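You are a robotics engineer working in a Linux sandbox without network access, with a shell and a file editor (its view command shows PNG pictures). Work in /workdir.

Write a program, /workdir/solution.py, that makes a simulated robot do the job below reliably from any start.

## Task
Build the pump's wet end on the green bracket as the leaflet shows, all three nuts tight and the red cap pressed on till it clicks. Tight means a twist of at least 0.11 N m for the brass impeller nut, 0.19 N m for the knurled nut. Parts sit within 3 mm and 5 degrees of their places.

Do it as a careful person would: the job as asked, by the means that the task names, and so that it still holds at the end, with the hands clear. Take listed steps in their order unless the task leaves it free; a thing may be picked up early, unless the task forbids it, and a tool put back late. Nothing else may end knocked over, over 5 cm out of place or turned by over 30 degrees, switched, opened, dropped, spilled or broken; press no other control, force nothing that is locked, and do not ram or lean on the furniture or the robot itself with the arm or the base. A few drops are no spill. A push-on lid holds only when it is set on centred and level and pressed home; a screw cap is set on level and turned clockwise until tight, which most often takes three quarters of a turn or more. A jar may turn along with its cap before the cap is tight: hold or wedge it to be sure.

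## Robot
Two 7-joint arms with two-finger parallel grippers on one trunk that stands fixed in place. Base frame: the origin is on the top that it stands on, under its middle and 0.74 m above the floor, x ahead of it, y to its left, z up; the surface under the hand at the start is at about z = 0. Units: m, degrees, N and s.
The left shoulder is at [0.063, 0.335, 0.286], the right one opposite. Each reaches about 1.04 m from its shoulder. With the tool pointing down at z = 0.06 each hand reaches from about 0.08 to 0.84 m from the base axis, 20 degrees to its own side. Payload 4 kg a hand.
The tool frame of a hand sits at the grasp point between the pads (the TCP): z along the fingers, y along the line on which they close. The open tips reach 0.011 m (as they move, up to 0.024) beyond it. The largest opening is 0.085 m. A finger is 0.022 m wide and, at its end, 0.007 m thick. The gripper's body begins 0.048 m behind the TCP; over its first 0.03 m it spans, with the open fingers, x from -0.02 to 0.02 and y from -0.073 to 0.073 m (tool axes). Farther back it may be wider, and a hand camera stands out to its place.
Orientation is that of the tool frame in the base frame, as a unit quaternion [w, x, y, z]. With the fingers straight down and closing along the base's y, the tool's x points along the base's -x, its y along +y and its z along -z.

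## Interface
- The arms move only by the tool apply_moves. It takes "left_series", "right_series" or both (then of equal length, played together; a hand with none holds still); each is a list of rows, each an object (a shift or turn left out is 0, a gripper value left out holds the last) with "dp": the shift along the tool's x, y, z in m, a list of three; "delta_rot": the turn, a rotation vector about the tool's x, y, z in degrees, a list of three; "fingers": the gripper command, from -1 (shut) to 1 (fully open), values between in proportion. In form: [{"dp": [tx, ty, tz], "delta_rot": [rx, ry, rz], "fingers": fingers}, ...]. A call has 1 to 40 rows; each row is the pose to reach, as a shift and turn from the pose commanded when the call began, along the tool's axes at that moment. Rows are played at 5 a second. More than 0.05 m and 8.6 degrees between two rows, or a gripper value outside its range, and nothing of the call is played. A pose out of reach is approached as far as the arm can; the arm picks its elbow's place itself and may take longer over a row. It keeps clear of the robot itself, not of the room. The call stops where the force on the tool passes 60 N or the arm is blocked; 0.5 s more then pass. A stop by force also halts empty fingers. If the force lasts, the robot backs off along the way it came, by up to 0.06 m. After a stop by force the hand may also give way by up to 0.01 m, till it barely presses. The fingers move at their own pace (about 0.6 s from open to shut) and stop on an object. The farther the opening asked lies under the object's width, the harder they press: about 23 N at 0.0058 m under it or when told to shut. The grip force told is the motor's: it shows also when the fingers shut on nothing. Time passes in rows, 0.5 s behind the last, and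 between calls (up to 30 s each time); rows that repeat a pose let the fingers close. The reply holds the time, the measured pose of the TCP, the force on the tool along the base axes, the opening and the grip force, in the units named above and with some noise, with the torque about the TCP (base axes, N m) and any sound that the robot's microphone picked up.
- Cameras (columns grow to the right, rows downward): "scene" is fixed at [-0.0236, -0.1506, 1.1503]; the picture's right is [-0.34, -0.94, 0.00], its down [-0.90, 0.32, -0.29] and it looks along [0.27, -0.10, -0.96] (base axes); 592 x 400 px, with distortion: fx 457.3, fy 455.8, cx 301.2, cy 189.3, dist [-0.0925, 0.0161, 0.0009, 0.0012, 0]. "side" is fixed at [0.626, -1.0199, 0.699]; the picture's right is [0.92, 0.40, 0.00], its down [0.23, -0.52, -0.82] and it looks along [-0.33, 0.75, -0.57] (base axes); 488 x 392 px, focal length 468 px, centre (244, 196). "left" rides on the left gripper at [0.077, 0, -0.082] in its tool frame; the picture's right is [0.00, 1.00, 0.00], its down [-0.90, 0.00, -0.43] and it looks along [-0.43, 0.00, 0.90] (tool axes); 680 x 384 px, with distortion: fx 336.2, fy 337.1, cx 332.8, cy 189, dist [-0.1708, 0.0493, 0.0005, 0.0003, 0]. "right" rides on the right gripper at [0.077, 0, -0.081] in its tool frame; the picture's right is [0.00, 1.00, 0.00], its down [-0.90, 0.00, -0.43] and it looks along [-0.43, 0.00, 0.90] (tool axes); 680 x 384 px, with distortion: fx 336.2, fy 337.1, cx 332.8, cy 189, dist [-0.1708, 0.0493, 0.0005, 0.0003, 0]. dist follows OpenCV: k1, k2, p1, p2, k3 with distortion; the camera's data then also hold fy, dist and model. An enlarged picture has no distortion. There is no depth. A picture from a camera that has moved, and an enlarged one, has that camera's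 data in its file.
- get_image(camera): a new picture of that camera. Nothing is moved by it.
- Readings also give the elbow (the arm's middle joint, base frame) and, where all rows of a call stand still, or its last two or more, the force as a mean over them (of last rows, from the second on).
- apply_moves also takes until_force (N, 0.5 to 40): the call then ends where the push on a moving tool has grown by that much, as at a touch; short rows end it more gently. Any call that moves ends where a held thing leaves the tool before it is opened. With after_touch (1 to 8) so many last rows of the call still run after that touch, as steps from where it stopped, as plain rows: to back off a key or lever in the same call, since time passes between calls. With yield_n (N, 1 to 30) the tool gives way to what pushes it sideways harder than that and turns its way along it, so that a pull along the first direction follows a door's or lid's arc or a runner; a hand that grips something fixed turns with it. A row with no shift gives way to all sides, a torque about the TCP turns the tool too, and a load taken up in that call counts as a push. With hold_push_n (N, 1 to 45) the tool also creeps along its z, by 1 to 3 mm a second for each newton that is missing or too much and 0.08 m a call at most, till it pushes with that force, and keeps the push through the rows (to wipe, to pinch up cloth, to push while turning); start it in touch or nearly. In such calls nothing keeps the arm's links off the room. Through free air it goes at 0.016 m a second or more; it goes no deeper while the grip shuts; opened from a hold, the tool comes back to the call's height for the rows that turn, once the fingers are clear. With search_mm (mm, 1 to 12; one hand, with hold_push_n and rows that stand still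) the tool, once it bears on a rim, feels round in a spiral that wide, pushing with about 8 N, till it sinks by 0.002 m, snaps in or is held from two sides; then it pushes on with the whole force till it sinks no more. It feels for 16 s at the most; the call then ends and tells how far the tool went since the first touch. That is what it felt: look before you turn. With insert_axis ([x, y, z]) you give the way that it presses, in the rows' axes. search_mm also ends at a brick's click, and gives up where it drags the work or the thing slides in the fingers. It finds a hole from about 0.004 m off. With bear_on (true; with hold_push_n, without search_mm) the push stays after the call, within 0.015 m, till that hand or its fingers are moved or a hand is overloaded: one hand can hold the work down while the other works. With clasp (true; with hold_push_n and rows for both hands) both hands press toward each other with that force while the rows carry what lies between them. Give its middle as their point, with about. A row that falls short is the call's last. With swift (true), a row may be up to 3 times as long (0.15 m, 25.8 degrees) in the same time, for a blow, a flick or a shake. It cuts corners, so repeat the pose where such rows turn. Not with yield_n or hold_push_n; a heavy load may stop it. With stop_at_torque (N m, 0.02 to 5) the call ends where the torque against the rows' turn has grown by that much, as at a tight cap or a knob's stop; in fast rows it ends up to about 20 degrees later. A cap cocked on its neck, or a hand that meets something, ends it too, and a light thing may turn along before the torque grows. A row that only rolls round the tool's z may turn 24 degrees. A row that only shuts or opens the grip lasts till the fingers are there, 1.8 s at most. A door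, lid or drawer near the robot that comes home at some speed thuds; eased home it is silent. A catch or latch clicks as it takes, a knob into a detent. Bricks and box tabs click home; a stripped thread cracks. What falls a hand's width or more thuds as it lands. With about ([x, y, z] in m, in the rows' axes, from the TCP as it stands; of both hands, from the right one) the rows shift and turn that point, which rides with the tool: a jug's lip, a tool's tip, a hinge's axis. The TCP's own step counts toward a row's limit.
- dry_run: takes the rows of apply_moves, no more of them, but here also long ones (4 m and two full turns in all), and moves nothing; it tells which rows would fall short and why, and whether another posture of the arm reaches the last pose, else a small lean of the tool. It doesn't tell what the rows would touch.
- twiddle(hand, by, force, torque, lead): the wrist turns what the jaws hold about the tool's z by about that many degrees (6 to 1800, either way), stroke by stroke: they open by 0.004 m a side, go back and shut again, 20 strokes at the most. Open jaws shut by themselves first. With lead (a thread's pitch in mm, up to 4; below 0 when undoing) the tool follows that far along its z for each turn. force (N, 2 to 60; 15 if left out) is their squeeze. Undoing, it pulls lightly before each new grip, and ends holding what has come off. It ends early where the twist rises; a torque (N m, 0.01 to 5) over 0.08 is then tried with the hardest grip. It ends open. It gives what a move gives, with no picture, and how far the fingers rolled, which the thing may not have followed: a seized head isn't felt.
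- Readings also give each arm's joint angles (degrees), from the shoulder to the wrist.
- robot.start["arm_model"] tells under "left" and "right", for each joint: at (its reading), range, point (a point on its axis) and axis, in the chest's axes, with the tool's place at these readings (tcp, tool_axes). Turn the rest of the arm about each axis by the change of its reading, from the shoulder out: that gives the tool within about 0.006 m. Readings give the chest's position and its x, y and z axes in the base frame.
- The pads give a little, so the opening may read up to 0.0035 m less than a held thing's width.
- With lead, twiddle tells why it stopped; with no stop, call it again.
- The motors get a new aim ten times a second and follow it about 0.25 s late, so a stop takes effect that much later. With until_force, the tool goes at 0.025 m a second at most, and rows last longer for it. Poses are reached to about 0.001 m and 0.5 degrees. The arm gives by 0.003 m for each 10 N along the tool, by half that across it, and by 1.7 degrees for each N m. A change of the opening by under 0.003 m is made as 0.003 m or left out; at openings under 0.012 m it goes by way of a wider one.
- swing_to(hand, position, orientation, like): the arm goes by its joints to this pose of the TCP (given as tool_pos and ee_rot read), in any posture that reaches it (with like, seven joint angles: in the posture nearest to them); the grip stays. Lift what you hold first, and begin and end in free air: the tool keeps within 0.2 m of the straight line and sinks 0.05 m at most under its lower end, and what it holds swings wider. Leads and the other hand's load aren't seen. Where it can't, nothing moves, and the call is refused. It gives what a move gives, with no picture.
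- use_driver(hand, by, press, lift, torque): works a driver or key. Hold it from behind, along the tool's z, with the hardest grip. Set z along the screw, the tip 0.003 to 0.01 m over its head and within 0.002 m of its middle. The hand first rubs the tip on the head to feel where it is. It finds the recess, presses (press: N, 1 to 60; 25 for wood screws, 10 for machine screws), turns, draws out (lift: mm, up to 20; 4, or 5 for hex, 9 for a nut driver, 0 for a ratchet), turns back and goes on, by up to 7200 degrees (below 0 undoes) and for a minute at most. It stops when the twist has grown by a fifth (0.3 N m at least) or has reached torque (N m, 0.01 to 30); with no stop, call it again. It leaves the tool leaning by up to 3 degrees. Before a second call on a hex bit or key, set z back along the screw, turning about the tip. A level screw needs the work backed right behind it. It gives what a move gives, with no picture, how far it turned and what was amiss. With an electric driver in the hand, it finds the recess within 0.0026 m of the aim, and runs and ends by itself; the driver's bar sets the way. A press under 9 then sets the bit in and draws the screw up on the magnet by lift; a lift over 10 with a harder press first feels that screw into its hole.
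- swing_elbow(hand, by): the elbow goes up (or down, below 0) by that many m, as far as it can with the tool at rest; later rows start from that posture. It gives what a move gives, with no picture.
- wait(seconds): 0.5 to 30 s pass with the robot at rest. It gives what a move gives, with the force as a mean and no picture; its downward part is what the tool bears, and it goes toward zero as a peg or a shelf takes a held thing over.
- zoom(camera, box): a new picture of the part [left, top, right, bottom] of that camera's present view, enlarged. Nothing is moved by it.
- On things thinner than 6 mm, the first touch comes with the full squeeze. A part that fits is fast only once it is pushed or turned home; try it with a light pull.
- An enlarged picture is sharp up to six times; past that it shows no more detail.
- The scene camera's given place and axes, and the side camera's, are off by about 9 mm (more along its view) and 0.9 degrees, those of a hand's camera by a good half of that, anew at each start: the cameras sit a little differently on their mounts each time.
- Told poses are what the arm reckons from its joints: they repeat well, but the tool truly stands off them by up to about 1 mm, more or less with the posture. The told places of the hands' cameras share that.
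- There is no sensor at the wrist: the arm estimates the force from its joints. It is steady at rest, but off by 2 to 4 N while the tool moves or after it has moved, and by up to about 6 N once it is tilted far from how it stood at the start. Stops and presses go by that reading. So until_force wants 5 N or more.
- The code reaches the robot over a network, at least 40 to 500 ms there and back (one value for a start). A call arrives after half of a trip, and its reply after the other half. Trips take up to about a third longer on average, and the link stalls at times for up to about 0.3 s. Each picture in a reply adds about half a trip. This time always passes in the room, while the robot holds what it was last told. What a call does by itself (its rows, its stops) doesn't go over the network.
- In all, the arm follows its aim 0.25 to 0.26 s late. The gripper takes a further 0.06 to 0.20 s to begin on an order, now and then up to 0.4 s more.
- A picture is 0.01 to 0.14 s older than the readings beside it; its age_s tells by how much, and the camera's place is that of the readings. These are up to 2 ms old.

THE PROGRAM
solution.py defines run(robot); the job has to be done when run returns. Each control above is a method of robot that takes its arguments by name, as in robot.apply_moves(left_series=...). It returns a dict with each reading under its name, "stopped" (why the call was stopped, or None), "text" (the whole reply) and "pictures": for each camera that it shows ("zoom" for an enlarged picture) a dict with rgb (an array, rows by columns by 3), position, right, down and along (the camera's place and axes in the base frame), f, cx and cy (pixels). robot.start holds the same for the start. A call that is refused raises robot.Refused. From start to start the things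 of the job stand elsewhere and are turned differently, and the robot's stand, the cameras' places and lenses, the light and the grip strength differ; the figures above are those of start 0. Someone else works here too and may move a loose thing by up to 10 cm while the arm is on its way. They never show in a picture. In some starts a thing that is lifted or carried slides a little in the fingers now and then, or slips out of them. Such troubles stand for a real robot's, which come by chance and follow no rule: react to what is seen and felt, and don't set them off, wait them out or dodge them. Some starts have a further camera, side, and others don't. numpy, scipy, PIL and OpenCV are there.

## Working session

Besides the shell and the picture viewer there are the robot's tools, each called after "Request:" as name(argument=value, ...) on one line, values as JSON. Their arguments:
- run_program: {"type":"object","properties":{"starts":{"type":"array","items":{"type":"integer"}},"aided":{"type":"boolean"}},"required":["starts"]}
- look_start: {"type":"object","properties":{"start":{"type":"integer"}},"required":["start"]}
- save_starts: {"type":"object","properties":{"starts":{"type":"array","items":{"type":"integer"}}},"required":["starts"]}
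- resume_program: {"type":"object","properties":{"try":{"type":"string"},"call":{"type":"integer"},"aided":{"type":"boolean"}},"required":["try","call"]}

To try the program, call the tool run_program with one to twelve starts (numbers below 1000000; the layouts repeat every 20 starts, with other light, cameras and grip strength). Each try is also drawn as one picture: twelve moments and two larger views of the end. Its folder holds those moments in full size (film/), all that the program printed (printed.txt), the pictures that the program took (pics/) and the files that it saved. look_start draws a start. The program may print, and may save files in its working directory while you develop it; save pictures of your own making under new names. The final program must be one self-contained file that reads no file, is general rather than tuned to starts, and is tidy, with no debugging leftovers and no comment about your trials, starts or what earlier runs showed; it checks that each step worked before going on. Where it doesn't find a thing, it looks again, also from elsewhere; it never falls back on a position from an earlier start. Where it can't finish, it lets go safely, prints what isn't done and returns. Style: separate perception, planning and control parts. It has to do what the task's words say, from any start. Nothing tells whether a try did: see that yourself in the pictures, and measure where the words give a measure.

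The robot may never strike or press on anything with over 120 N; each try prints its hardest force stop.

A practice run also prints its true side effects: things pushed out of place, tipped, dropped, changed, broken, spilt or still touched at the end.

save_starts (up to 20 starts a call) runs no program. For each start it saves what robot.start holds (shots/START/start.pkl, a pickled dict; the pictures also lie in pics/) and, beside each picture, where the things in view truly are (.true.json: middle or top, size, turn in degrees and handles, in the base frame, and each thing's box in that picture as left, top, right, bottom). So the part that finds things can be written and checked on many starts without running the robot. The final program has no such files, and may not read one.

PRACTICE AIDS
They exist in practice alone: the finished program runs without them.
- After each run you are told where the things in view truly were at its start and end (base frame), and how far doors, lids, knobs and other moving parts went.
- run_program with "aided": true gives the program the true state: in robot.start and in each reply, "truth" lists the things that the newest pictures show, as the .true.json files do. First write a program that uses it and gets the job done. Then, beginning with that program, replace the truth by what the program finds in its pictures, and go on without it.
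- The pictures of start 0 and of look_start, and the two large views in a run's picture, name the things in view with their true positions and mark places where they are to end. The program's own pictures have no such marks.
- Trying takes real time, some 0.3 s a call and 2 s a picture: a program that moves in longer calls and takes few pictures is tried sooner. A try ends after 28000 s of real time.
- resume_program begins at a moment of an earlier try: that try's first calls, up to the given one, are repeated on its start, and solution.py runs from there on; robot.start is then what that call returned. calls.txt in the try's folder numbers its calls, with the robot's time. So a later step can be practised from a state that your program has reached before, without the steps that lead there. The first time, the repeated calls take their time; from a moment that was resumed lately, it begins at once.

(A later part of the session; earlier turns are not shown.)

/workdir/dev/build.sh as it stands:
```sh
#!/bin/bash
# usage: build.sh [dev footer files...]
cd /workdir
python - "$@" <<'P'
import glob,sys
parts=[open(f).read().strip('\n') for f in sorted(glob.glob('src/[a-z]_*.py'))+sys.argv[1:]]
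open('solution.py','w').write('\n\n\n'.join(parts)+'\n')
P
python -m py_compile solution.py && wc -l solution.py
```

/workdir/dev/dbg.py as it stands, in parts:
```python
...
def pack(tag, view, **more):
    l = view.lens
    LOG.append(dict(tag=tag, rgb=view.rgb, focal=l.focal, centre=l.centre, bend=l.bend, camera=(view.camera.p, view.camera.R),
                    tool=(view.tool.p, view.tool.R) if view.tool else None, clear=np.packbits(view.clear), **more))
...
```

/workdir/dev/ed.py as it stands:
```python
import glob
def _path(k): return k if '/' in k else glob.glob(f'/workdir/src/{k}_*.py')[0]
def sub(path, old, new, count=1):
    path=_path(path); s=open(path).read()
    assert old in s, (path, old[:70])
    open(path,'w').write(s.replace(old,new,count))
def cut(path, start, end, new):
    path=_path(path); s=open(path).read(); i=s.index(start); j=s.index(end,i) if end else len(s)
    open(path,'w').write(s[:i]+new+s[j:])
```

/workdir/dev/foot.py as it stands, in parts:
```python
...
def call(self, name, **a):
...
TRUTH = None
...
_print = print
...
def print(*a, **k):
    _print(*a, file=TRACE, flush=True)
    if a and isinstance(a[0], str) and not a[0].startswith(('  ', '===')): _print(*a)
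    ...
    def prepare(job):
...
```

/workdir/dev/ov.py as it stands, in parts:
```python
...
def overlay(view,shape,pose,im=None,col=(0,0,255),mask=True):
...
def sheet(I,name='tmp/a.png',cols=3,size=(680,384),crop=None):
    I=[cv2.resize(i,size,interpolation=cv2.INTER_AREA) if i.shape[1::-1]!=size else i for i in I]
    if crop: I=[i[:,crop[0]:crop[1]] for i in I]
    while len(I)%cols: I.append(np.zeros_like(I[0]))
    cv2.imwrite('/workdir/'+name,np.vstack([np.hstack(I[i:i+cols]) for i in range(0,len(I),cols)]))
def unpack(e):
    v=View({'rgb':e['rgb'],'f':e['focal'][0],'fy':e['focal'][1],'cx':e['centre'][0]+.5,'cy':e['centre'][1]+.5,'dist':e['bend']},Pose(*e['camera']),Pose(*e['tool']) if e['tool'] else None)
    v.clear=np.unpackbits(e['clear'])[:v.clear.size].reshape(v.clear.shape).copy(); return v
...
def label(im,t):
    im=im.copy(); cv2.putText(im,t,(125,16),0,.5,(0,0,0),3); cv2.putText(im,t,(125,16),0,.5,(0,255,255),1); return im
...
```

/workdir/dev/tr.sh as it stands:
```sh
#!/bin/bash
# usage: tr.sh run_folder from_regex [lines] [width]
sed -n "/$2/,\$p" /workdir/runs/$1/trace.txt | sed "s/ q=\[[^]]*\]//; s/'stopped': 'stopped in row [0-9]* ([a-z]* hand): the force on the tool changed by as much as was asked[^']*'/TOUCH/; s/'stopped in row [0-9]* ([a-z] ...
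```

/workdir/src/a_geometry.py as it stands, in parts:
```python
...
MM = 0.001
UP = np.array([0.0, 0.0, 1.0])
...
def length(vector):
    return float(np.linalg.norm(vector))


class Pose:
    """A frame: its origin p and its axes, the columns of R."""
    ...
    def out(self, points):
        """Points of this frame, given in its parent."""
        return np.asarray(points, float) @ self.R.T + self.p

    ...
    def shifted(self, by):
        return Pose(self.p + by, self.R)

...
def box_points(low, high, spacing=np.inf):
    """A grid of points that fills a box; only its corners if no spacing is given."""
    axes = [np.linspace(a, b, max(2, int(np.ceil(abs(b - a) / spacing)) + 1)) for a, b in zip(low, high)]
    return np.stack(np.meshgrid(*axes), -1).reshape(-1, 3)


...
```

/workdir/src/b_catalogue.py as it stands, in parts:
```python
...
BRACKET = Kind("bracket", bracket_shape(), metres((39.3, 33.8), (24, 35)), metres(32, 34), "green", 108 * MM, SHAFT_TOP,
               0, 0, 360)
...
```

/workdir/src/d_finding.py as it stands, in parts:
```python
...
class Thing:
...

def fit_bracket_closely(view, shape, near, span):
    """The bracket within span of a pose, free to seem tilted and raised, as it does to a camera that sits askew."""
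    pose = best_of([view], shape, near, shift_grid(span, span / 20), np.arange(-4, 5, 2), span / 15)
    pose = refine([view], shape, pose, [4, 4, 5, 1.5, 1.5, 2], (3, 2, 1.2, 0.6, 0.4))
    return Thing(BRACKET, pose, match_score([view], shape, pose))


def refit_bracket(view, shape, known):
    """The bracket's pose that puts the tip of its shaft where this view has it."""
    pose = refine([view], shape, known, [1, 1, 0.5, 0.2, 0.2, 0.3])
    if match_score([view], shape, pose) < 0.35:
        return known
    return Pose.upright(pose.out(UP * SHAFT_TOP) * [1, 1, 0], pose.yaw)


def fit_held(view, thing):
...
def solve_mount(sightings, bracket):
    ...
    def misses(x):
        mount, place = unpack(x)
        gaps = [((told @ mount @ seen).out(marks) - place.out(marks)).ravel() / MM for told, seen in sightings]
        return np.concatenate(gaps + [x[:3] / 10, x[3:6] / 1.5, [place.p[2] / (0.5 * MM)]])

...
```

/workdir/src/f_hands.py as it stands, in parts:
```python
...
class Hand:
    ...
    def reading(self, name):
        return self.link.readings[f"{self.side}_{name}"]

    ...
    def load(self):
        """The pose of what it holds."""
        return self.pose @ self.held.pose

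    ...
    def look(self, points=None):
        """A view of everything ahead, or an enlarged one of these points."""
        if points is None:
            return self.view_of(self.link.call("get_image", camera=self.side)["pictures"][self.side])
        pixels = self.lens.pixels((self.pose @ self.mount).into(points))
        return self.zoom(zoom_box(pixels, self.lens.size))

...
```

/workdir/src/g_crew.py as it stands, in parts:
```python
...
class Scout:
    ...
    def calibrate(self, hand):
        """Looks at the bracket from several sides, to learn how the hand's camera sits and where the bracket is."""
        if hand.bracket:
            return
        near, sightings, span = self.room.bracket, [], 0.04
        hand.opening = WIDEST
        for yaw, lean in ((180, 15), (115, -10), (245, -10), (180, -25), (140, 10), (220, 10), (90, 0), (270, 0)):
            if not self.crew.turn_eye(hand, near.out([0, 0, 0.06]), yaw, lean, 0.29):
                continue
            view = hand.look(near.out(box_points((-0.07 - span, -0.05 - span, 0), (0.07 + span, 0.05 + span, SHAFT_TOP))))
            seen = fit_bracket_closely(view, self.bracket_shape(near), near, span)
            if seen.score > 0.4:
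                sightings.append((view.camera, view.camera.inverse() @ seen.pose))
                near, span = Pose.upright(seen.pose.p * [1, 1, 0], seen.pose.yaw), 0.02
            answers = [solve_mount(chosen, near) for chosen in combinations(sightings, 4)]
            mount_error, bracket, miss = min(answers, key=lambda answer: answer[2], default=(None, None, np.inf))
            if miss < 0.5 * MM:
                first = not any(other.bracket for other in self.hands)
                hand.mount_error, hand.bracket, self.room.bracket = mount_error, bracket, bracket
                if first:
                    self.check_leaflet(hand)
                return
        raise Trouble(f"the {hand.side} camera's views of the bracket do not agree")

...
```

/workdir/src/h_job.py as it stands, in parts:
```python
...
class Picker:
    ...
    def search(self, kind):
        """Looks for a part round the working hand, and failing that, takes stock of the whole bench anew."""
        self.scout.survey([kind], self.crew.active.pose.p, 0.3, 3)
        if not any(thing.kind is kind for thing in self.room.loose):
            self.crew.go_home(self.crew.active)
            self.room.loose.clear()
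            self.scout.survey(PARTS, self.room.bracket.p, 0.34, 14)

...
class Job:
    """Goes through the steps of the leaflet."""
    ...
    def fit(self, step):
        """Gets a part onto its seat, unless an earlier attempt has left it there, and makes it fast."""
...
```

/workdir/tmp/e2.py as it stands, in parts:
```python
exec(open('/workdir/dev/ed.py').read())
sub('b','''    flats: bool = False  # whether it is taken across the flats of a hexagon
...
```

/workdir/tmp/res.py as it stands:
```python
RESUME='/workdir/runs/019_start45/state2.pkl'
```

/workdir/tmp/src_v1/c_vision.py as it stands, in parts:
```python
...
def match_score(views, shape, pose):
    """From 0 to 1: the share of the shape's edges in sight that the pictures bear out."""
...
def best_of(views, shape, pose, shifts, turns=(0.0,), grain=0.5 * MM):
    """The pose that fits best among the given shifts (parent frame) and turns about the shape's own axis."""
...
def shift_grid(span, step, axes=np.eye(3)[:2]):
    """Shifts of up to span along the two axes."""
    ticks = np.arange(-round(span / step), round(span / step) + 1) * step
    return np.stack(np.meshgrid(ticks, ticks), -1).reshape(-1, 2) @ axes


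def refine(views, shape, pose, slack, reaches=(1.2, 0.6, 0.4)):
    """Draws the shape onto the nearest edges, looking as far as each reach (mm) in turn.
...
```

```bash
cd /workdir && grep -h "nested" runs/021_*/trace.txt | tr '\n' ';' | sed 's/  nested//g'; echo; for s in 42 43 44 47 48; do grep -A1 ABSENT runs/021_start$s/trace.txt | grep seated | sed 's/  seated //; s/ \[.*s=/ /; s/ off \[[^,]*,[^,]*,/@/; s/\] .*//; s/\([a-z]\{4\}\)[a-z ]*/\1/' | tr '\n' ';'; echo; done; echo; for s in 42 43 44 47 48; do grep -B1 ABSENT runs/021_start$s/trace.txt | grep seated | sed 's/  seated //; s/ \[.*s=/ /; s/ off \[[^,]*,[^,]*,/@/; s/\] .*//; s/\([a-z]\{4\}\)[a-z ]*/\1/' | tr '\n' ';'; echo; done; grep -n -B14 -A8 -m1 "fell short" runs/021_start48/trace.txt | cut -c1-330
```

```text
 [ 0.06 -0.2   0.23]; [-0.11  0.18  0.09]; [ 0.19  0.05 -0.07]; [ 0.33 -0.28 -0.44]; [ 0.53  0.08 -0.49]; [ 0.27  0.07 -1.5 ]; [ 0.49 -0.45 -1.09]; [ 0.3  -0.04 -1.18]; [ 0.1  -0.66 -0.42]; [-0.35  0.01 -0.51]; [-0.09  0.34 -0.52]; [-0.2   0.36 -0.87]; [-0.47 -0.73 -0.08]; [ 0.15 -0.12 -0.74]; [ 0.42 -0.36 -0.79]; [ 0.01 -0.43  0.67]; [ 0.23  0.2  -0.33]; [0.58 0.46 1.06]; [0.52 0.1  0.4 ];
spri0.20@ -5.7;seal0.11@ -3.1;impe0.31@ -1.6;diff0.32@ -2.9;impe0.24@ 1.6;diff0.28@ -0.5;impe0.36@ 0.5;bras0.16@ -4.2;inle0.11@ 5.5;knur0.10@ -4.6;knur0.04@ 0.7;red cap 0.09@ 5.7;
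spri0.20@ -5.6;seal0.11@ 6.0;impe0.48@ 1.0;diff0.32@ -2.6;impe0.26@ 0.5;diff0.23@ -5.5;impe0.38@ 0.5;bras0.18@ -4.0;inle0.20@ 4.7;knur0.08@ -1.7;knur0.04@ -0.4;
spri0.16@ 1.4;seal0.11@ -2.0;impe0.41@ 0.3;diff0.33@ -5.3;impe0.32@ 2.2;diff0.24@ -4.7;impe0.41@ 3.6;bras0.17@ -1.4;inle0.14@ 2.9;knur0.06@ 11.7;knur0.01@ 2.1;
spri0.27@ -5.3;seal0.12@ -0.3;impe0.37@ -0.9;diff0.31@ -2.6;impe0.20@ -1.2;diff0.27@ -2.5;impe0.36@ -1.2;bras0.16@ -4.2;
spri0.21@ 0.0;seal0.11@ -1.4;impe0.35@ -2.3;diff0.27@ -3.7;impe0.24@ -0.3;diff0.29@ -2.5;impe0.32@ -0.1;bras0.18@ -2.9;inle0.14@ 6.8;knur0.04@ -1.3;knur0.09@ -4.5;

cera0.79@ -0.3;spri0.74@ -0.5;seal0.76@ 0.4;impe0.50@ -0.3;diff0.63@ 0.0;impe0.55@ 0.3;diff0.60@ -0.1;impe0.67@ 0.9;bras0.58@ 1.0;inle0.62@ -1.3;knur0.34@ 0.1;knur0.24@ -0.6;
cera0.79@ -0.4;spri0.76@ -1.9;seal0.73@ -0.1;impe0.56@ 1.2;diff0.69@ 0.3;impe0.57@ 0.2;diff0.64@ -0.1;impe0.70@ 0.2;bras0.59@ -0.9;inle0.61@ -1.3;knur0.36@ 0.6;
cera0.78@ 0.8;spri0.75@ 0.8;seal0.81@ 0.1;impe0.57@ -0.5;diff0.74@ 0.7;impe0.59@ 0.1;diff0.69@ 0.7;impe0.69@ -0.0;bras0.50@ 0.6;inle0.63@ -0.5;knur0.40@ 0.4;
cera0.78@ 0.7;spri0.68@ 1.1;seal0.73@ -0.1;impe0.55@ -0.1;diff0.68@ -0.4;impe0.59@ 1.6;diff0.64@ -0.5;impe0.70@ 0.6;
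cera0.78@ 1.8;spri0.74@ -0.5;seal0.74@ -0.2;impe0.52@ 1.2;diff0.66@ 0.2;impe0.54@ 0.5;diff0.66@ 0.3;impe0.70@ 0.6;bras0.53@ 0.5;inle0.64@ -0.4;knur0.37@ -0.1;
387-  #389 t=959.1 apply l n=2  p=[316.7, -275.1, 86.4] yaw=104.8 F=[0.7, -1.4, -0.7] w=24.3 q=[64, 60, -9, 50, 8, 71, 4] 
388-  #390 t=964.5 apply l n=22  p=[320.7, 153.5, 176.2] yaw=100.0 F=[-0.4, -0.8, -0.8] w=24.3 q=[24, 12, -11, 121, 3, 48, 43] 
389-  held knurled nut [-0.1, 0.8, 31.5] yaw=102.4 tilt=0.3 s=0.62 was [0.1, 0.0, 31.1] 102.4  | true-est [0.2, -1.7, -0.2] tilt 0
390-  refit [-0.28, 0.52, 0.1] 0.02 0.78
391-  #393 t=966.9 apply l n=3  p=[320.8, 153.3, 165.1] yaw=100.0 F=[-0.5, -0.1, -0.5] w=24.3 q=[25, 13, -11, 122, 3, 45, 42] 
392-  #394 t=968.5 apply l n=5 {'until_force': 7} p=[320.1, 153.2, 155.2] yaw=100.0 F=[0.3, 0.1, 0.9] w=24.0 q=[25, 14, -11, 123, 4, 43, 42] {'stopped': 'stopped in row 4 (left hand): the force on the tool changed by as much as was asked; the commanded pose now li', 'stopped in row 4 (left hand)': "the force on the tool changed 
393-  #395 t=1032.3 twidd l n=0 {'by': 900.0, 'force': 15, 'torque': 0.25, 'lead': 1.0} p=[320.0, 151.7, 152.9] yaw=-80.0 F=[0.0, -1.8, -0.4] w=37.1 q=[-20, 50, -91, 122, 54, 70, 164] {'fingers rolled': 900.0, 'strokes': 6}
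394-  #396 t=1033.8 apply l n=3  p=[320.0, 151.7, 152.9] yaw=-80.0 F=[-0.3, -1.6, -0.7] w=37.1 q=[-20, 50, -91, 122, 54, 70, 164] 
395-  seated knurled nut [320.7, 152.5, 121.0] yaw=-78.6 tilt=1.0 s=0.50 off [0.2, -0.3, 3.1]  | true-est [-0.8, -0.4, 0.5] tilt 0
396-  #398 t=1035.6 apply l n=3  p=[320.2, 153.1, 153.9] yaw=-80.0 F=[0.3, -1.6, 0.0] w=37.1 q=[-20, 50, -91, 122, 54, 71, 164] 
397-  #399 t=1094.9 twidd l n=0 {'by': 898.27, 'force': 15, 'torque': 0.25, 'lead': 1.0} p=[320.2, 152.2, 151.6] yaw=-100.1 F=[-0.8, -1.8, 1.0] w=36.0 q=[-18, 60, -100, 122, 60, 82, 175] {'fingers rolled': 740.0, 'strokes': 5}
398-  #400 t=1096.7 apply l n=5  p=[319.8, 152.3, 179.7] yaw=-100.1 F=[0.2, -1.2, 0.4] w=36.0 q=[-18, 61, -105, 120, 58, 88, 175] 
399-  seated knurled nut [320.7, 152.8, 119.6] yaw=-76.3 tilt=0.3 s=0.83 off [0.2, 0.0, 1.7]  | true-est [-0.6, -0.8, -0.1] tilt 0
400-  #402 t=1099.0 apply l n=7  p=[336.3, 109.3, 323.7] yaw=-104.4 F=[0.3, -0.7, 0.0] w=36.0 q=[-4, 63, -125, 95, 55, 118, 176] {'left hand out of reach, approached as far as the arm can': 'row 5 (row 5: joint 6, 7 at its end (1 is at the shoulder); short by 0.029 m and 1.0 degrees)'}
401:Trouble with the knurled nuts: the arm fell short.
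402-  #403 t=1099.9 apply l n=1  p=[335.0, 109.4, 328.3] yaw=-103.9 F=[0.4, -0.3, 0.7] w=36.0 q=[-4, 62, -125, 95, 55, 118, 175] {'left hand out of reach, approached as far as the arm can': 'row 1 (row 1: joint 6, 7 at its end (1 is at the shoulder); short by 0.016 m and 0.0 degrees)'}
403-  #404 t=1101.0 apply l n=3  p=[334.8, 107.5, 331.3] yaw=-103.8 F=[-0.7, -1.8, 1.3] w=36.0 q=[-4, 62, -125, 94, 55, 118, 175] {'left hand out of reach, approached as far as the arm can': 'row 1 (row 1: joint 6, 7 at its end (1 is at the shoulder); short by 0.029 m and 1.0 degrees)'}
404-Trouble with the knurled nuts: the arm fell short.
405-  #405 t=1101.9 apply l n=1  p=[333.1, 107.6, 335.8] yaw=-103.9 F=[0.0, -2.2, 1.4] w=36.0 q=[-4, 61, -125, 94, 54, 118, 175] {'left hand out of reach, approached as far as the arm can': 'row 1 (row 1: joint 6, 7 at its end (1 is at the shoulder); short by 0.016 m and 0.0 degrees)'}
406-  #406 t=1102.9 apply l n=3  p=[332.0, 106.5, 337.8] yaw=-103.9 F=[0.3, -1.9, 0.8] w=36.0 q=[-3, 61, -125, 94, 54, 118, 175] {'left hand out of reach, approached as far as the arm can': 'row 1 (row 1: joint 6, 7 at its end (1 is at the shoulder); short by 0.027 m and 1.0 degrees)'}
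407-Trouble with the knurled nuts: the arm fell short.
408-  #407 t=1103.9 apply l n=1  p=[331.3, 105.9, 342.7] yaw=-103.5 F=[-0.3, -1.6, -0.2] w=36.0 q=[-4, 60, -125, 93, 54, 118, 175] {'left hand out of reach, approached as far as the arm can': 'row 1 (row 1: joint 6, 7 at its end (1 is at the shoulder); short by 0.016 m and 0.0 degrees)'}
409-  #408 t=1105.0 apply l n=3  p=[330.4, 104.9, 344.9] yaw=-103.5 F=[0.1, -1.5, 0.0] w=36.0 q=[-3, 60, -125, 93, 54, 118, 175] {'left hand out of reach, approached as far as the arm can': 'row 1 (row 1: joint 6, 7 at its end (1 is at the shoulder); short by 0.025 m and 1.0 degrees)'}
```

```bash
cd /workdir && python - <<'P'
import re,glob
for f in sorted(glob.glob('runs/021_start4[2348]/trace.txt')):
    L=[l for l in open(f) if re.match(r'  #\d+ t=',l)]
    print(f)
    for a,b in zip(L,L[1:]):
        if 'twidd' in b:
            g=lambda l:(re.search(r'yaw=(\S+)',l)[1],re.search(r'q=\[(.*?)\]',l)[1].split(', '),re.search(r'p=\[.*?, .*?, (.*?)\]',l)[1],float(re.search(r't=(\S+)',l)[1]))
            A,B=g(a),g(b)
            print(b.split()[3],re.search(r"'by': ([-\d.]+)",b)[1],re.search(r"'torque': ([\d.]+)",b)[1],'yaw',A[0],B[0],'q3',A[1][2],B[1][2],'q7',A[1][6],B[1][6],'z',A[2],B[2],'dt',round(B[3]-A[3]),re.findall(r"'(?:fingers rolled|strokes)': ([\d.]+)",b),'TWIST' if 'twist' in b else '')
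P
```

```text
runs/021_start42/trace.txt
l 900.0 0.14 yaw 100.7 -79.3 q3 -23 -81 q7 16 154 z 158.7 154.7 dt 61 ['900.0', '6'] 
l 900.0 0.14 yaw -77.7 -77.3 q3 -81 -79 q7 152 153 z 156.0 152.4 dt 70 ['900.0', '6'] 
l 900.0 0.14 yaw -78.8 -16.2 q3 -79 -65 q7 154 103 z 153.3 151.5 dt 38 ['351.0', '4'] TWIST
l 60.0 0.19 yaw -16.2 -21.1 q3 -65 -66 q7 103 107 z 151.5 151.3 dt 11 ['2.0', '2'] TWIST
l 900.0 0.25 yaw 100.1 -79.4 q3 15 -71 q7 30 156 z 155.5 152.3 dt 63 ['900.0', '6'] 
l 900.0 0.25 yaw -79.4 -79.9 q3 -71 -72 q7 157 156 z 154.3 152.1 dt 72 ['900.0', '6'] 
l 497.15 0.25 yaw -79.9 -37.3 q3 -72 -61 q7 157 122 z 154.4 152.3 dt 44 ['497.0', '4'] 
r 900.0 0.25 yaw -100.2 79.3 q3 -5 27 q7 13 -150 z 156.1 155.0 dt 62 ['900.0', '6'] 
r 900.0 0.25 yaw 79.1 79.1 q3 27 25 q7 -149 -151 z 154.5 152.2 dt 71 ['900.0', '6'] 
r 772.96 0.25 yaw -99.9 166.0 q3 -21 3 q7 4 -76 z 152.7 152.5 dt 48 ['445.0', '5'] TWIST
r 60.0 0.32 yaw 166.0 105.8 q3 3 18 q7 -76 -127 z 152.5 152.5 dt 8 ['60.0', '1'] 
r 60.0 0.25 yaw 105.8 43.2 q3 18 44 q7 -127 -175 z 152.5 152.5 dt 16 ['60.0', '2'] 
r 431.08 0.25 yaw 43.2 -166.7 q3 46 7 q7 -174 -46 z 151.3 152.4 dt 51 ['240.0', '5'] TWIST
r 60.0 0.32 yaw -166.7 133.2 q3 7 17 q7 -46 -100 z 152.4 152.2 dt 8 ['60.0', '1'] 
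r 60.0 0.25 yaw 133.2 70.8 q3 17 30 q7 -100 -155 z 152.2 152.3 dt 15 ['60.0', '2'] 
r 496.4 0.25 yaw 70.8 177.8 q3 31 1 q7 -156 -65 z 152.4 152.2 dt 50 ['207.0', '5'] TWIST
r 60.0 0.32 yaw 177.8 118.0 q3 1 16 q7 -65 -117 z 152.2 152.2 dt 8 ['60.0', '1'] 
r 60.0 0.25 yaw 118.0 114.2 q3 16 18 q7 -117 -120 z 152.2 151.9 dt 12 ['2.0', '2'] TWIST
r 360.0 0.25 yaw -100.2 -112.4 q3 -13 -10 q7 15 5 z 151.7 151.5 dt 12 ['11.0', '2'] TWIST
r 60.0 0.32 yaw -112.4 -172.0 q3 -10 -1 q7 5 -49 z 151.5 151.2 dt 8 ['60.0', '1'] 
r 60.0 0.25 yaw -172.0 176.9 q3 -1 2 q7 -49 -59 z 151.2 151.1 dt 12 ['11.0', '2'] TWIST
runs/021_start43/trace.txt
l 900.0 0.14 yaw 100.0 -79.6 q3 4 -84 q7 41 163 z 158.0 155.2 dt 62 ['900.0', '6'] 
l 900.0 0.14 yaw -74.6 -74.8 q3 -82 -79 q7 159 161 z 155.3 151.4 dt 70 ['900.0', '6'] 
l 582.38 0.14 yaw -73.7 -36.5 q3 -79 -70 q7 161 130 z 151.5 150.4 dt 40 ['342.0', '4'] TWIST
l 60.0 0.19 yaw -36.5 -47.4 q3 -70 -73 q7 130 139 z 150.4 150.3 dt 11 ['2.0', '2'] TWIST
l 900.0 0.25 yaw 99.8 -80.3 q3 -22 -73 q7 21 166 z 156.0 153.4 dt 62 ['900.0', '6'] 
l 558.31 0.25 yaw -80.3 81.1 q3 -73 -31 q7 166 34 z 154.2 152.7 dt 55 ['558.0', '5'] 
runs/021_start44/trace.txt
l 900.0 0.14 yaw 99.8 -79.9 q3 5 -94 q7 56 170 z 159.1 154.8 dt 62 ['900.0', '6'] 
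l 900.0 0.14 yaw -80.3 -80.6 q3 -95 -93 q7 169 170 z 155.8 152.9 dt 70 ['900.0', '6'] 
l 810.68 0.14 yaw -81.1 1.6 q3 -95 -76 q7 170 106 z 152.0 150.8 dt 38 ['332.0', '4'] TWIST
l 60.0 0.19 yaw 1.6 -4.7 q3 -76 -78 q7 106 111 z 150.8 150.7 dt 11 ['2.0', '2'] TWIST
l 900.0 0.25 yaw 100.1 -80.0 q3 -8 -90 q7 42 164 z 155.0 153.3 dt 64 ['900.0', '6'] 
l 804.9 0.25 yaw -80.0 -99.8 q3 -90 -99 q7 164 175 z 154.4 153.3 dt 60 ['740.0', '5'] 
runs/021_start48/trace.txt
r 900.0 0.14 yaw -99.7 79.6 q3 -6 27 q7 18 -143 z 158.7 155.7 dt 61 ['900.0', '6'] 
r 900.0 0.14 yaw 81.0 30.7 q3 27 56 q7 -143 -175 z 155.5 151.6 dt 59 ['770.0', '5'] 
r 900.0 0.14 yaw 31.7 163.3 q3 58 16 q7 -174 -67 z 153.9 151.6 dt 51 ['451.0', '5'] TWIST
r 60.0 0.19 yaw 163.3 157.5 q3 16 18 q7 -67 -72 z 151.6 151.6 dt 11 ['2.0', '2'] TWIST
r 900.0 0.25 yaw -99.8 80.1 q3 -1 39 q7 24 -133 z 155.5 152.9 dt 63 ['900.0', '6'] 
r 900.0 0.25 yaw 80.2 20.4 q3 39 67 q7 -133 -175 z 153.8 151.8 dt 62 ['780.0', '5'] 
l 900.0 0.25 yaw 100.0 -80.0 q3 -11 -91 q7 42 164 z 155.2 152.9 dt 64 ['900.0', '6'] 
l 898.27 0.25 yaw -80.0 -100.1 q3 -91 -100 q7 164 175 z 153.9 151.6 dt 59 ['740.0', '5'] 
```

```bash
cd /workdir && dev/tr.sh 021_start42 '=== step 11' 200 170 | grep -v "recog\|scan" | grep "twidd\|seated" | tail -24; grep -c . runs/021_start42/calls.txt; python - <<'P'
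import json,glob
f=sorted(glob.glob('/workdir/shots/2/pics/*.true.json'))[0]
d=json.load(open(f)); print([k for k in d]); print([t for t in d['things'] if 'nut' in t['name']][:1])
P
```

```text
  seated knurled nut [269.8, 102.2, 122.2] yaw=-88.8 tilt=0.1 s=0.27 off [-0.2, 0.2, 4.4]  | true-est [0.2, -0.2, -0.7] tilt 0
  #376 twidd r {'by': 900.0, 'torque': 0.25, 'lead': 1.0} p=[269.8, 101.1, 152.2] yaw=79.1 Fz=1.7] w=38.1 {roll: 900.0, 'strokes': 6}
  seated knurled nut [269.9, 102.2, 118.5] yaw=-88.7 tilt=0.7 s=0.25 off [-0.1, 0.3, 0.6]  | true-est [0.1, -0.3, 0.0] tilt 0
  seated knurled nut [270.0, 102.0, 119.6] yaw=-76.2 tilt=0.4 s=0.23 off [-0.0, 0.0, 1.8]  | true-est [0.1, 0.1, -1.1] tilt 0
  seated knurled nut [270.1, 101.8, 119.0] yaw=-81.3 tilt=0.1 s=0.78 off [0.1, -0.2, 1.1]  | true-est [-0.1, 0.2, -0.5] tilt 0
  #389 twidd r {'by': 772.96, 'torque': 0.25, 'lead': 1.0} p=[269.9, 101.4, 152.5] yaw=166.0 Fz=0.9] w=37.6 {TWIST, roll: 445.0, 'strokes': 5}
  #390 twidd r {'by': 60.0, 'torque': 0.32, 'lead': 1.0} p=[269.8, 101.9, 152.5] yaw=105.8 Fz=1.7] w=36.8 {roll: 60.0, 'strokes': 1}
  #391 twidd r {'by': 60.0, 'torque': 0.25, 'lead': 1.0} p=[270.4, 101.9, 152.5] yaw=43.2 Fz=0.3] w=38.1 {roll: 60.0, 'strokes': 2}
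  seated knurled nut [270.0, 102.2, 118.0] yaw=-83.9 tilt=0.4 s=0.29 off [-0.1, 0.2, 0.2]  | true-est [0.0, -0.2, 0.5] tilt 0
  #395 twidd r {'by': 431.08, 'torque': 0.25, 'lead': 1.0} p=[270.0, 101.5, 152.4] yaw=-166.7 Fz=-0.1] w=38.4 {TWIST, roll: 240.0, 'strokes': 5}
  #396 twidd r {'by': 60.0, 'torque': 0.32, 'lead': 1.0} p=[270.2, 101.5, 152.2] yaw=133.2 Fz=1.7] w=36.8 {roll: 60.0, 'strokes': 1}
  #397 twidd r {'by': 60.0, 'torque': 0.25, 'lead': 1.0} p=[270.2, 101.6, 152.3] yaw=70.8 Fz=1.5] w=38.1 {roll: 60.0, 'strokes': 2}
  seated knurled nut [269.9, 102.3, 118.2] yaw=-76.2 tilt=1.0 s=0.31 off [-0.1, 0.3, 0.4]  | true-est [0.1, -0.4, 0.3] tilt 0
  #401 twidd r {'by': 496.4, 'torque': 0.25, 'lead': 1.0} p=[270.1, 101.5, 152.2] yaw=177.8 Fz=0.7] w=38.1 {TWIST, roll: 207.0, 'strokes': 5}
  #402 twidd r {'by': 60.0, 'torque': 0.32, 'lead': 1.0} p=[269.9, 101.6, 152.2] yaw=118.0 Fz=1.0] w=37.1 {roll: 60.0, 'strokes': 1}
  #403 twidd r {'by': 60.0, 'torque': 0.25, 'lead': 1.0} p=[269.8, 101.7, 151.9] yaw=114.2 Fz=1.0] w=36.5 {TWIST, roll: 2.0, 'strokes': 2}
  seated knurled nut [270.0, 102.2, 117.6] yaw=-80.1 tilt=1.0 s=0.33 off [-0.0, 0.3, -0.2]  | true-est [0.1, -0.4, 0.9] tilt 0
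  seated knurled nut [269.9, -2.3, 116.8] yaw=-77.6 tilt=1.5 s=0.41 off [0.0, -0.3, -1.1]  | true-est [0.2, 0.6, 0.8] tilt 0
  #412 twidd r {'by': 360.0, 'torque': 0.25, 'lead': 1.0} p=[270.1, -1.8, 151.5] yaw=-112.4 Fz=0.7] w=37.6 {TWIST, roll: 11.0, 'strokes': 2}
  #413 twidd r {'by': 60.0, 'torque': 0.32, 'lead': 1.0} p=[269.7, -2.4, 151.2] yaw=-172.0 Fz=1.0] w=36.8 {roll: 60.0, 'strokes': 1}
  #414 twidd r {'by': 60.0, 'torque': 0.25, 'lead': 1.0} p=[269.8, -2.5, 151.1] yaw=176.9 Fz=0.4] w=37.1 {TWIST, roll: 11.0, 'strokes': 2}
  seated knurled nut [269.7, -2.3, 117.2] yaw=-76.8 tilt=1.2 s=0.24 off [-0.2, -0.2, -0.6]  | true-est [0.5, 0.3, 0.3] tilt 0
  seated red cap [269.9, 50.0, 149.6] yaw=-90.1 tilt=0.1 s=0.09 off [0.0, 0.0, 5.7]  | true-est [-17.9, -198.0, -149.1] tilt 0
  seated red cap [271.7, 50.0, 145.0] yaw=-89.7 tilt=0.1 s=0.80 off [0.7, -0.5, 1.2]  | true-est [-0.7, -1.0, -0.5] tilt 0
446
['time_s', 'things']
[{'name': 'brass impeller nut', 'centre': [0.191, -0.064, 0.008], 'size': [0.016, 0.018, 0.016], 'yaw': 176.0, 'tilt': 0, 'foot_top_z': [0.0, 0.017]}]
```

```bash
cd /workdir && head -32 runs/021_start46/trace.txt | cut -c1-170; cat > tmp/c3.py <<'P'
exec(open('/workdir/dev/ov.py').read())
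L=[e for e in pickle.load(open('/workdir/runs/021_start46/log.pkl','rb')) if e['tag']=='cal'][:6]
sheet([label(overlay(unpack(e),BRACKET.shape,Pose(*e['pose'])),'%.2f'%e['score']) for e in L],size=(510,288))
P
python tmp/c3.py
```

```text
  find_bracket (array([ 370.9 , -122.56,    0.  ]), -45.1)
  leaflet [569.17  53.91   0.  ] -39.1 0.28
  leaflet [569.17  53.91   0.  ] -39.1 0.28
  #5 t=6.1 apply l n=6  p=[274.9, 16.8, 420.3] yaw=-21.0 F=[0.6, -0.5, -1.0] w=85.1 q=[37, 10, -23, 75, 4, 95, 141] 
  #6 t=14.3 swing l n=0  p=[319.5, 180.0, 500.2] yaw=149.7 F=[-0.2, -0.7, -0.3] w=85.1 q=[27, 0, -3, 70, 0, 109, 0] 
  #7 t=16.6 apply r n=6  p=[375.8, -118.6, 420.1] yaw=3.4 F=[-1.4, -1.1, 0.0] w=85.1 q=[157, -24, 95, 77, 24, 100, 126] 
  #8 t=23.2 swing r n=0  p=[376.2, -118.5, 419.8] yaw=3.6 F=[-0.6, 1.2, -0.1] w=85.1 q=[34, 9, 1, 76, 0, 95, 150] 
  #9 t=31.8 swing r n=0  p=[-90.1, -590.0, 499.9] yaw=60.0 F=[0.3, 1.0, -0.3] w=85.1 q=[-96, 0, 24, 71, 0, 109, 0] 
  #10 t=34.3 swing l n=0  p=[275.3, 16.4, 419.9] yaw=124.5 F=[0.1, 0.1, -0.3] w=85.1 q=[53, 9, -2, 76, 0, 95, 0] 
  #12 t=37.6 apply l n=10  p=[355.4, -99.9, 257.4] yaw=124.3 F=[-0.3, -0.4, -0.6] w=85.1 q=[53, 21, -3, 91, 2, 53, -1] 
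  cal bracket [371.9, -127.3, -19.3] yaw=-45.1 tilt=0.2 s=0.75
  #15 t=42.8 apply l n=14  p=[341.2, -177.7, 250.0] yaw=59.4 F=[0.3, 0.1, 0.9] w=85.1 q=[61, 45, -12, 50, 16, 91, 50] 
  cal bracket [369.8, -127.0, -5.8] yaw=-42.2 tilt=1.3 s=0.35
  #18 t=49.7 apply l n=23  p=[429.3, -117.6, 250.4] yaw=-170.8 F=[0.6, 0.1, -0.9] w=85.1 q=[49, 45, 7, 51, -13, 91, -52] 
  cal bracket [362.2, -125.2, -17.8] yaw=-45.1 tilt=0.1 s=0.70
  #21 t=54.8 apply l n=14  p=[385.6, -160.3, 254.3] yaw=123.4 F=[-0.1, 0.8, 0.3] w=85.1 q=[55, 46, -4, 47, 3, 92, -1] 
  cal bracket [370.0, -126.0, -9.7] yaw=-43.4 tilt=0.9 s=0.46
  #24 t=59.4 apply l n=11  p=[370.7, -116.2, 258.9] yaw=84.4 F=[1.1, -0.4, 0.0] w=85.1 q=[42, 30, -15, 78, 1, 66, 41] 
  cal bracket [373.2, -132.0, -2.5] yaw=-47.6 tilt=1.6 s=0.43
  mount [  1.01   3.59 -10.78] [-0.18  0.98 -0.77] bracket [ 365.68 -130.08   -0.82] -44.25 miss 3.97
  #27 t=64.9 apply l n=16  p=[363.8, -129.4, 259.4] yaw=164.0 F=[0.5, -0.4, -0.7] w=85.1 q=[65, 30, 8, 77, 3, 66, -44] 
  cal bracket [377.9, -127.4, 0.7] yaw=-43.7 tilt=1.2 s=0.41
  mount [  1.01   3.59 -10.78] [-0.18  0.98 -0.77] bracket [ 365.68 -130.08   -0.82] -44.25 miss 3.97
  mount [ -2.18   6.47 -11.83] [-0.12  1.15 -1.51] bracket [ 367.33 -127.44    1.64] -42.52 miss 4.86
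  mount [-2.    6.23 -9.71] [-0.04  1.52 -2.59] bracket [ 367.16 -128.71    1.24] -42.49 miss 5.39
  mount [-4.3   6.05 -6.87] [ 0.02  1.21 -1.53] bracket [ 369.73 -126.23    0.54] -43.14 miss 4.71
  mount [ 1.95  5.84 -8.76] [-0.42  0.44  0.02] bracket [ 365.84 -128.05    3.17] -44.8 miss 4.42
  #30 t=71.9 apply l n=23  p=[357.5, -141.5, 257.4] yaw=35.0 F=[0.8, 0.3, 0.4] w=85.1 q=[46, 38, -24, 64, 14, 80, 78] 
  cal bracket [367.8, -131.2, -5.1] yaw=-40.0 tilt=0.3 s=0.40
  mount [  1.01   3.59 -10.78] [-0.18  0.98 -0.77] bracket [ 365.68 -130.08   -0.82] -44.25 miss 3.97
  mount [ -2.18   6.47 -11.83] [-0.12  1.15 -1.51] bracket [ 367.33 -127.44    1.64] -42.52 miss 4.86
  mount [-2.    6.23 -9.71] [-0.04  1.52 -2.59] bracket [ 367.16 -128.71    1.24] -42.49 miss 5.39
```

View /workdir/tmp/a.png

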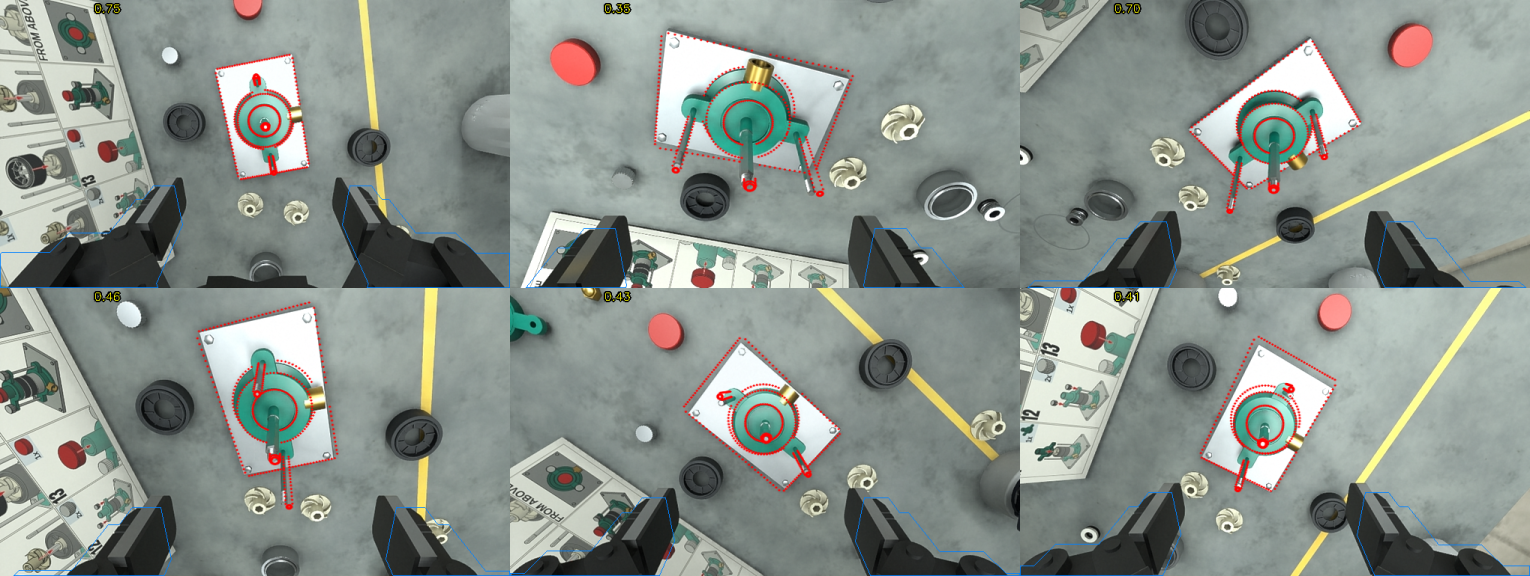

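```bash
cd /workdir && cat > tmp/e3.py <<'P'
exec(open('/workdir/dev/ed.py').read())
cut('d','def fit_bracket_closely','def refit_bracket','''def fit_bracket_closely(view, shape, near, span):
    """The bracket within span of a pose, free to seem tilted and raised, as it does to a camera that sits askew."""
    ray = near.out(UP * 0.03) - view.camera.p
    fits = []
    for depth in (0, 0.012, -0.012, 0.024, -0.024):
        pose = near.shifted(ray / length(ray) * depth)
        pose = best_of([view], shape, pose, shift_grid(span, 2 * MM), np.arange(-4, 5, 2), 2.5 * MM)
        pose = refine([view], shape, pose, [4, 4, 8, 1.5, 1.5, 2], (3, 2, 1.2, 0.6, 0.4))
        fits.append(Thing(BRACKET, pose, match_score([view], shape, pose)))
        if fits[-1].score > 0.68:
            break
    return max(fits, key=lambda fit: fit.score)


''')
sub('d','x[:3] / 10,','x[:3] / [10, 10, 20],')
sub('g','if seen.score > 0.4:','if seen.score > 0.45:')
P
python tmp/e3.py; cat > tmp/c3.py <<'P'
exec(open('/workdir/dev/ov.py').read())
import time
for run in (21,17,11):
  for f in sorted(glob.glob(f'/workdir/runs/{run:03d}_*/log.pkl')):
    L=[e for e in pickle.load(open(f,'rb')) if e['tag']=='cal' and 'near' in e][:8]; o=[]; t=time.time()
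    for i,e in enumerate(L):
        r=fit_bracket_closely(unpack(e),BRACKET.shape,Pose(*e['near']),.04 if i==0 else .02); o.append('%.2f>%.2f@%d'%(e['score'],r.score,r.pose.p[2]*1e3))
    print(f.split('/')[3],*o,round(time.time()-t))
P
python tmp/c3.py
```

```text
021_start42 0.67>0.67@8 0.60>0.61@8 0.64>0.64@7 0.51>0.52@6 0.75>0.75@5 0.68>0.68@4 0.75>0.75@5 0.72>0.72@4 4
021_start43 0.68>0.68@-3 0.62>0.62@-1 0.68>0.68@-2 0.56>0.56@-1 1
021_start44 0.71>0.71@2 0.70>0.70@2 0.78>0.78@2 0.61>0.61@1 1
021_start46 0.75>0.75@-19 0.35>0.68@-17 0.70>0.70@-17 0.46>0.72@-18 0.43>0.76@-19 0.41>0.72@-19 0.40>0.77@-18 0.41>0.83@-18 2
021_start47 0.69>0.69@-6 0.68>0.68@-4 0.67>0.67@-4 0.57>0.57@-3 0.74>0.74@-3 0.69>0.69@-5 0.71>0.71@-5 0.73>0.73@-5 2
021_start48 0.71>0.71@5 0.60>0.60@6 0.70>0.70@5 0.55>0.56@5 0.81>0.71@-1 0.67>0.57@-2 0.72>0.63@-1 0.69>0.58@-2 3
017_start40 0.70>0.71@5 0.62>0.62@3 0.67>0.67@3 0.64>0.64@4 0.71>0.71@1 0.70>0.70@-1 0.72>0.72@0 0.65>0.65@-3 3
017_start41 0.74>0.74@13 0.61>0.61@14 0.64>0.67@14 0.54>0.54@12 0.70>0.70@14 0.72>0.72@1 0.73>0.73@3 0.76>0.76@2 2
017_start45 0.67>0.67@8 0.59>0.59@6 0.71>0.71@6 0.56>0.56@4 0.75>0.75@6 0.74>0.74@3 0.69>0.69@3 0.65>0.65@0 3
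017_start49 0.74>0.74@8 0.66>0.66@9 0.77>0.77@8 0.59>0.59@6 0.76>0.76@5 0.76>0.76@4 0.72>0.72@4 0.80>0.80@4 2
011_start20 0
011_start21 0.69>0.69@-4 0.60>0.60@-2 0.72>0.72@-2 0.56>0.56@-2 0.75>0.74@0 0.75>0.75@0 0.76>0.76@0 0.78>0.78@0 2
011_start22 0.71>0.71@4 0.62>0.62@5 0.72>0.72@5 0.55>0.55@5 1
011_start24 0.71>0.71@-2 0.68>0.68@0 0.72>0.72@0 0.60>0.60@1 0.72>0.72@0 0.72>0.72@0 0.69>0.69@1 0.74>0.74@0 2
011_start25 0.68>0.68@13 0.58>0.60@13 0.70>0.71@12 0.57>0.59@10 0.76>0.75@13 0.73>0.73@13 0.71>0.71@13 0.82>0.82@13 2
011_start26 0
011_start27 0.70>0.70@-1 0.57>0.57@0 0.70>0.70@0 0.53>0.55@-1 1
011_start28 0.71>0.71@0 0.64>0.65@-1 0.73>0.73@-2 0.57>0.57@-4 1
011_start29 0
011_start30 0
```

```bash
cd /workdir && grep -n -B12 -A10 -m1 "Trouble with the brass" runs/021_start47/trace.txt | sed 's/ q=\[[^]]*\]//' | cut -c1-260; echo; grep -n -B8 -A3 -m1 "left the fingers" runs/021_start44/trace.txt | sed 's/ q=\[[^]]*\]//' | cut -c1-300;  echo; grep -n -B6 -A3 -m1 "left the fingers" runs/021_start43/trace.txt | sed 's/ q=\[[^]]*\]//' | cut -c1-300
```

```text
304-  recognise [('brass', 0.63)] [178.0, 119.0] -> brass nut [178.6, 118.8, 0.0] yaw=0.4 tilt=0.0 s=0.49  | true-est [0.4, 0.2, -0.3] tilt 0
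305-  #311 t=429.5 apply r n=4 {'until_force': 8} p=[178.2, 118.5, 25.5] yaw=0.3 F=[0.7, 1.1, -0.5] w=28.1 
306-  #312 t=430.4 apply r n=2  p=[178.2, 118.7, 25.9] yaw=0.2 F=[0.7, 1.0, -0.4] w=28.1 
307-  recognise [('brass', 0.49)] [179.0, 119.0] -> brass nut [178.7, 118.8, 0.2] yaw=0.5 tilt=0.0 s=0.52  | true-est [0.3, 0.2, -0.4] tilt 0
308-  #314 t=432.0 apply r n=2  p=[178.2, 118.7, 25.8] yaw=0.2 F=[0.8, 1.1, -0.3] w=15.9 
309-  #315 t=433.0 apply r n=2  p=[178.1, 118.7, 80.9] yaw=0.2 F=[-0.9, 2.5, -3.0] w=15.9 
310-  #316 t=438.3 apply r n=23  p=[319.7, 101.3, 176.3] yaw=-99.8 F=[0.1, 1.5, -1.1] w=15.9 
311-  held brass nut [0.0, 0.0, 25.7] yaw=-0.6 tilt=0.4 s=0.53 was [-0.4, 0.0, 25.6] -0.2  | true-est [0.1, -0.1, 0.1] tilt 0
312-  refit [-0.3, -0.46, 0.07] -0.04 0.8
313-  #319 t=439.8 apply r n=3  p=[319.1, 100.3, 165.7] yaw=-99.8 F=[-0.6, 1.6, -0.7] w=15.9 
314-  #320 t=441.0 apply r n=5 {'until_force': 7} p=[320.4, 100.7, 158.3] yaw=-99.8 F=[1.0, 1.7, -5.5] w=15.9 {'stopped': 'stopped in row 3 (right hand): the force on the tool changed by as much as was asked; the commanded pose now l', 'stopped in row 3 (right
315-  #321 t=463.2 twidd r n=0 {'by': 900.0, 'force': 15, 'torque': 0.14, 'lead': 1.25} p=[316.4, 102.3, 160.2] yaw=-139.8 F=[0.6, 0.2, 0.2] w=0.0 {'stopped': 'the grip shut on nothing', 'fingers rolled': 220.0, 'strokes': 2}
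316:Trouble with the brass nut: the grip shut on nothing.
317-  #322 t=464.6 apply r n=2  p=[316.4, 102.3, 160.0] yaw=-139.8 F=[-0.1, 1.2, 0.1] w=30.0 
318-  #323 t=465.4 apply r n=1  p=[316.2, 102.0, 200.6] yaw=-139.8 F=[0.4, 1.2, -0.1] w=30.0 
319-  #324 t=468.0 apply r n=10  p=[319.7, 99.9, 185.3] yaw=-100.0 F=[-0.5, 1.8, -1.5] w=26.6 
320-  seated brass nut [319.7, 101.0, 125.2] yaw=-75.3 tilt=0.2 s=0.15 off [-0.0, -0.0, 0.3]  | true-est [-398.7, 219.1, -125.5] tilt 0
321-  #327 t=471.6 apply r n=13  p=[270.5, 33.5, 300.0] yaw=-155.1 F=[-0.6, 1.2, -1.9] w=85.1 
322-  scan 4 2.9 s; missing {'brass nut': 1}
323-  #333 t=479.2 apply r n=17  p=[168.7, 75.2, 300.2] yaw=-70.0 F=[0.5, 1.6, 0.5] w=85.1 
324-  recognise [('knurl', 0.34), ('knurl', 0.33)] [-159.0, -45.0] -> None  | true-est [290.1, -185.2, 0.5] tilt 0
325-  recognise [('knurl', 0.32), ('knurl', 0.29)] [40.0, 15.0] -> None  | true-est [90.5, -245.4, 0.5] tilt 0
326-  recognise [('knurl', 0.28)] [-139.0, -97.0] -> None  | true-est [270.2, -133.0, 0.5] tilt 0

309-  scan 1 0.3 s; missing {}
310-  #312 t=602.4 apply l n=3  p=[254.9, -194.6, 46.3] yaw=120.1 F=[-1.1, -0.6, -1.1] w=36.4 
311-  recognise [('knurl', 0.55)] [255.0, -195.0] -> knurled nut [254.5, -194.9, -0.1] yaw=12.6 tilt=0.0 s=0.56  | true-est [1.5, -0.1, 0.6] tilt 0
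312-  #314 t=604.1 apply l n=3 {'until_force': 8} p=[254.4, -194.2, 31.4] yaw=120.1 F=[0.1, 0.3, -0.6] w=36.4 
313-  #315 t=605.2 apply l n=2  p=[254.5, -194.3, 31.7] yaw=120.1 F=[0.0, 0.3, -0.5] w=36.4 
314-  recognise [('knurl', 0.56)] [254.0, -195.0] -> knurled nut [254.9, -195.0, 0.1] yaw=12.6 tilt=0.0 s=0.67  | true-est [1.1, 0.0, 0.4] tilt 0
315-  #317 t=606.9 apply l n=2  p=[254.5, -194.2, 31.5] yaw=120.1 F=[0.0, 0.9, 0.0] w=24.9 
316-  #318 t=608.0 apply l n=2  p=[254.6, -194.3, 87.2] yaw=120.1 F=[-0.2, -0.1, -0.2] w=0.0 {'stopped': 'stopped in row 2 (left hand): the held thing left the tool; the commanded pose is now the measured one', 'stopped in row 2 (left hand)': 'the held thing left the tool; the commanded pose is now 
317:Trouble with the knurled nut: the knurled nut left the fingers.
318-  #319 t=609.7 apply l n=2  p=[254.6, -194.3, 87.0] yaw=120.1 F=[-0.2, -0.1, -0.2] w=30.0 
319-  #320 t=610.9 apply l n=3  p=[255.3, -194.6, 200.7] yaw=120.2 F=[-1.5, -0.3, -1.1] w=30.0 
320-  #322 t=615.5 apply l n=17  p=[449.2, 166.8, 86.9] yaw=120.2 F=[-0.1, 0.6, -0.3] w=36.7 

353-  #357 t=651.5 apply l n=3 {'until_force': 8} p=[141.4, -209.9, 33.7] yaw=-135.1 F=[0.0, 0.9, 1.1] w=37.2 
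354-  #358 t=652.5 apply l n=2  p=[141.6, -209.9, 33.6] yaw=-135.1 F=[0.2, 0.8, 1.1] w=37.2 
355-  recognise [('knurl', 0.37)] [138.0, -213.0] -> knurled nut [138.2, -212.5, -0.6] yaw=7.4 tilt=0.0 s=0.51  | true-est [0.8, -0.5, 1.1] tilt 0
356-  #360 t=654.2 apply l n=2  p=[141.6, -209.9, 33.6] yaw=-135.1 F=[-0.2, 0.8, 0.7] w=24.8 
357-  #361 t=655.2 apply l n=2  p=[141.7, -208.8, 89.5] yaw=-135.0 F=[-0.1, 0.7, 1.2] w=15.2 
358-  #362 t=655.8 apply l n=2  p=[142.2, -209.9, 88.2] yaw=-135.1 F=[0.1, 0.6, 1.5] w=0.0 {'stopped': 'stopped in row 1 (left hand): the held thing left the tool; the commanded pose is now the measured one', 'stopped in row 1 (left hand)': 'the held thing left the tool; the commanded pose is now th
359:Trouble with the knurled nut: the knurled nut left the fingers.
360-  #363 t=657.2 apply l n=2  p=[142.2, -209.9, 88.1] yaw=-135.1 F=[0.0, 0.5, 1.5] w=30.0 
361-  #364 t=658.5 apply l n=3  p=[142.0, -209.3, 200.4] yaw=-135.0 F=[-0.6, 0.4, -0.4] w=30.0 
362-  #366 t=664.8 apply l n=27  p=[168.8, -76.4, 300.1] yaw=70.0 F=[0.4, -1.5, 0.3] w=85.3 
```

```bash
cd /workdir && cat > tmp/exp.py <<'P'
def tn(hand):
    T = TRUTH['things'] if isinstance(TRUTH, dict) else TRUTH
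    return [(t['centre'], t['tilt'], t['yaw']) for t in T if 'brass' in t['name']]
def _run(robot):
    job = Job(robot); job.prepare(); hand = job.crew.hands['right']; hand.opening = 0
    def snap(tag):
        v = hand.look(hand.bracket.out(box_points((-.025, -.025, .12), (.025, .025, .15)))); pack('x', v)
        _print(tag, (hand.pose.p * 1e3).round(1), round(hand.pose.yaw), hand.width, hand.reading('force'), tn(hand))
    snap('start')
    for by in (170, 60, 60):
        r = hand.link.call('twiddle', hand='right', by=float(by), force=15, torque=0.14, lead=1.25); snap(r['stopped'])
P
echo "RESUME='/workdir/runs/021_start47/state8.pkl'" > tmp/res.py; dev/build.sh dev/dbg.py tmp/res.py dev/foot.py tmp/exp.py
```

```text
2075 solution.py
```

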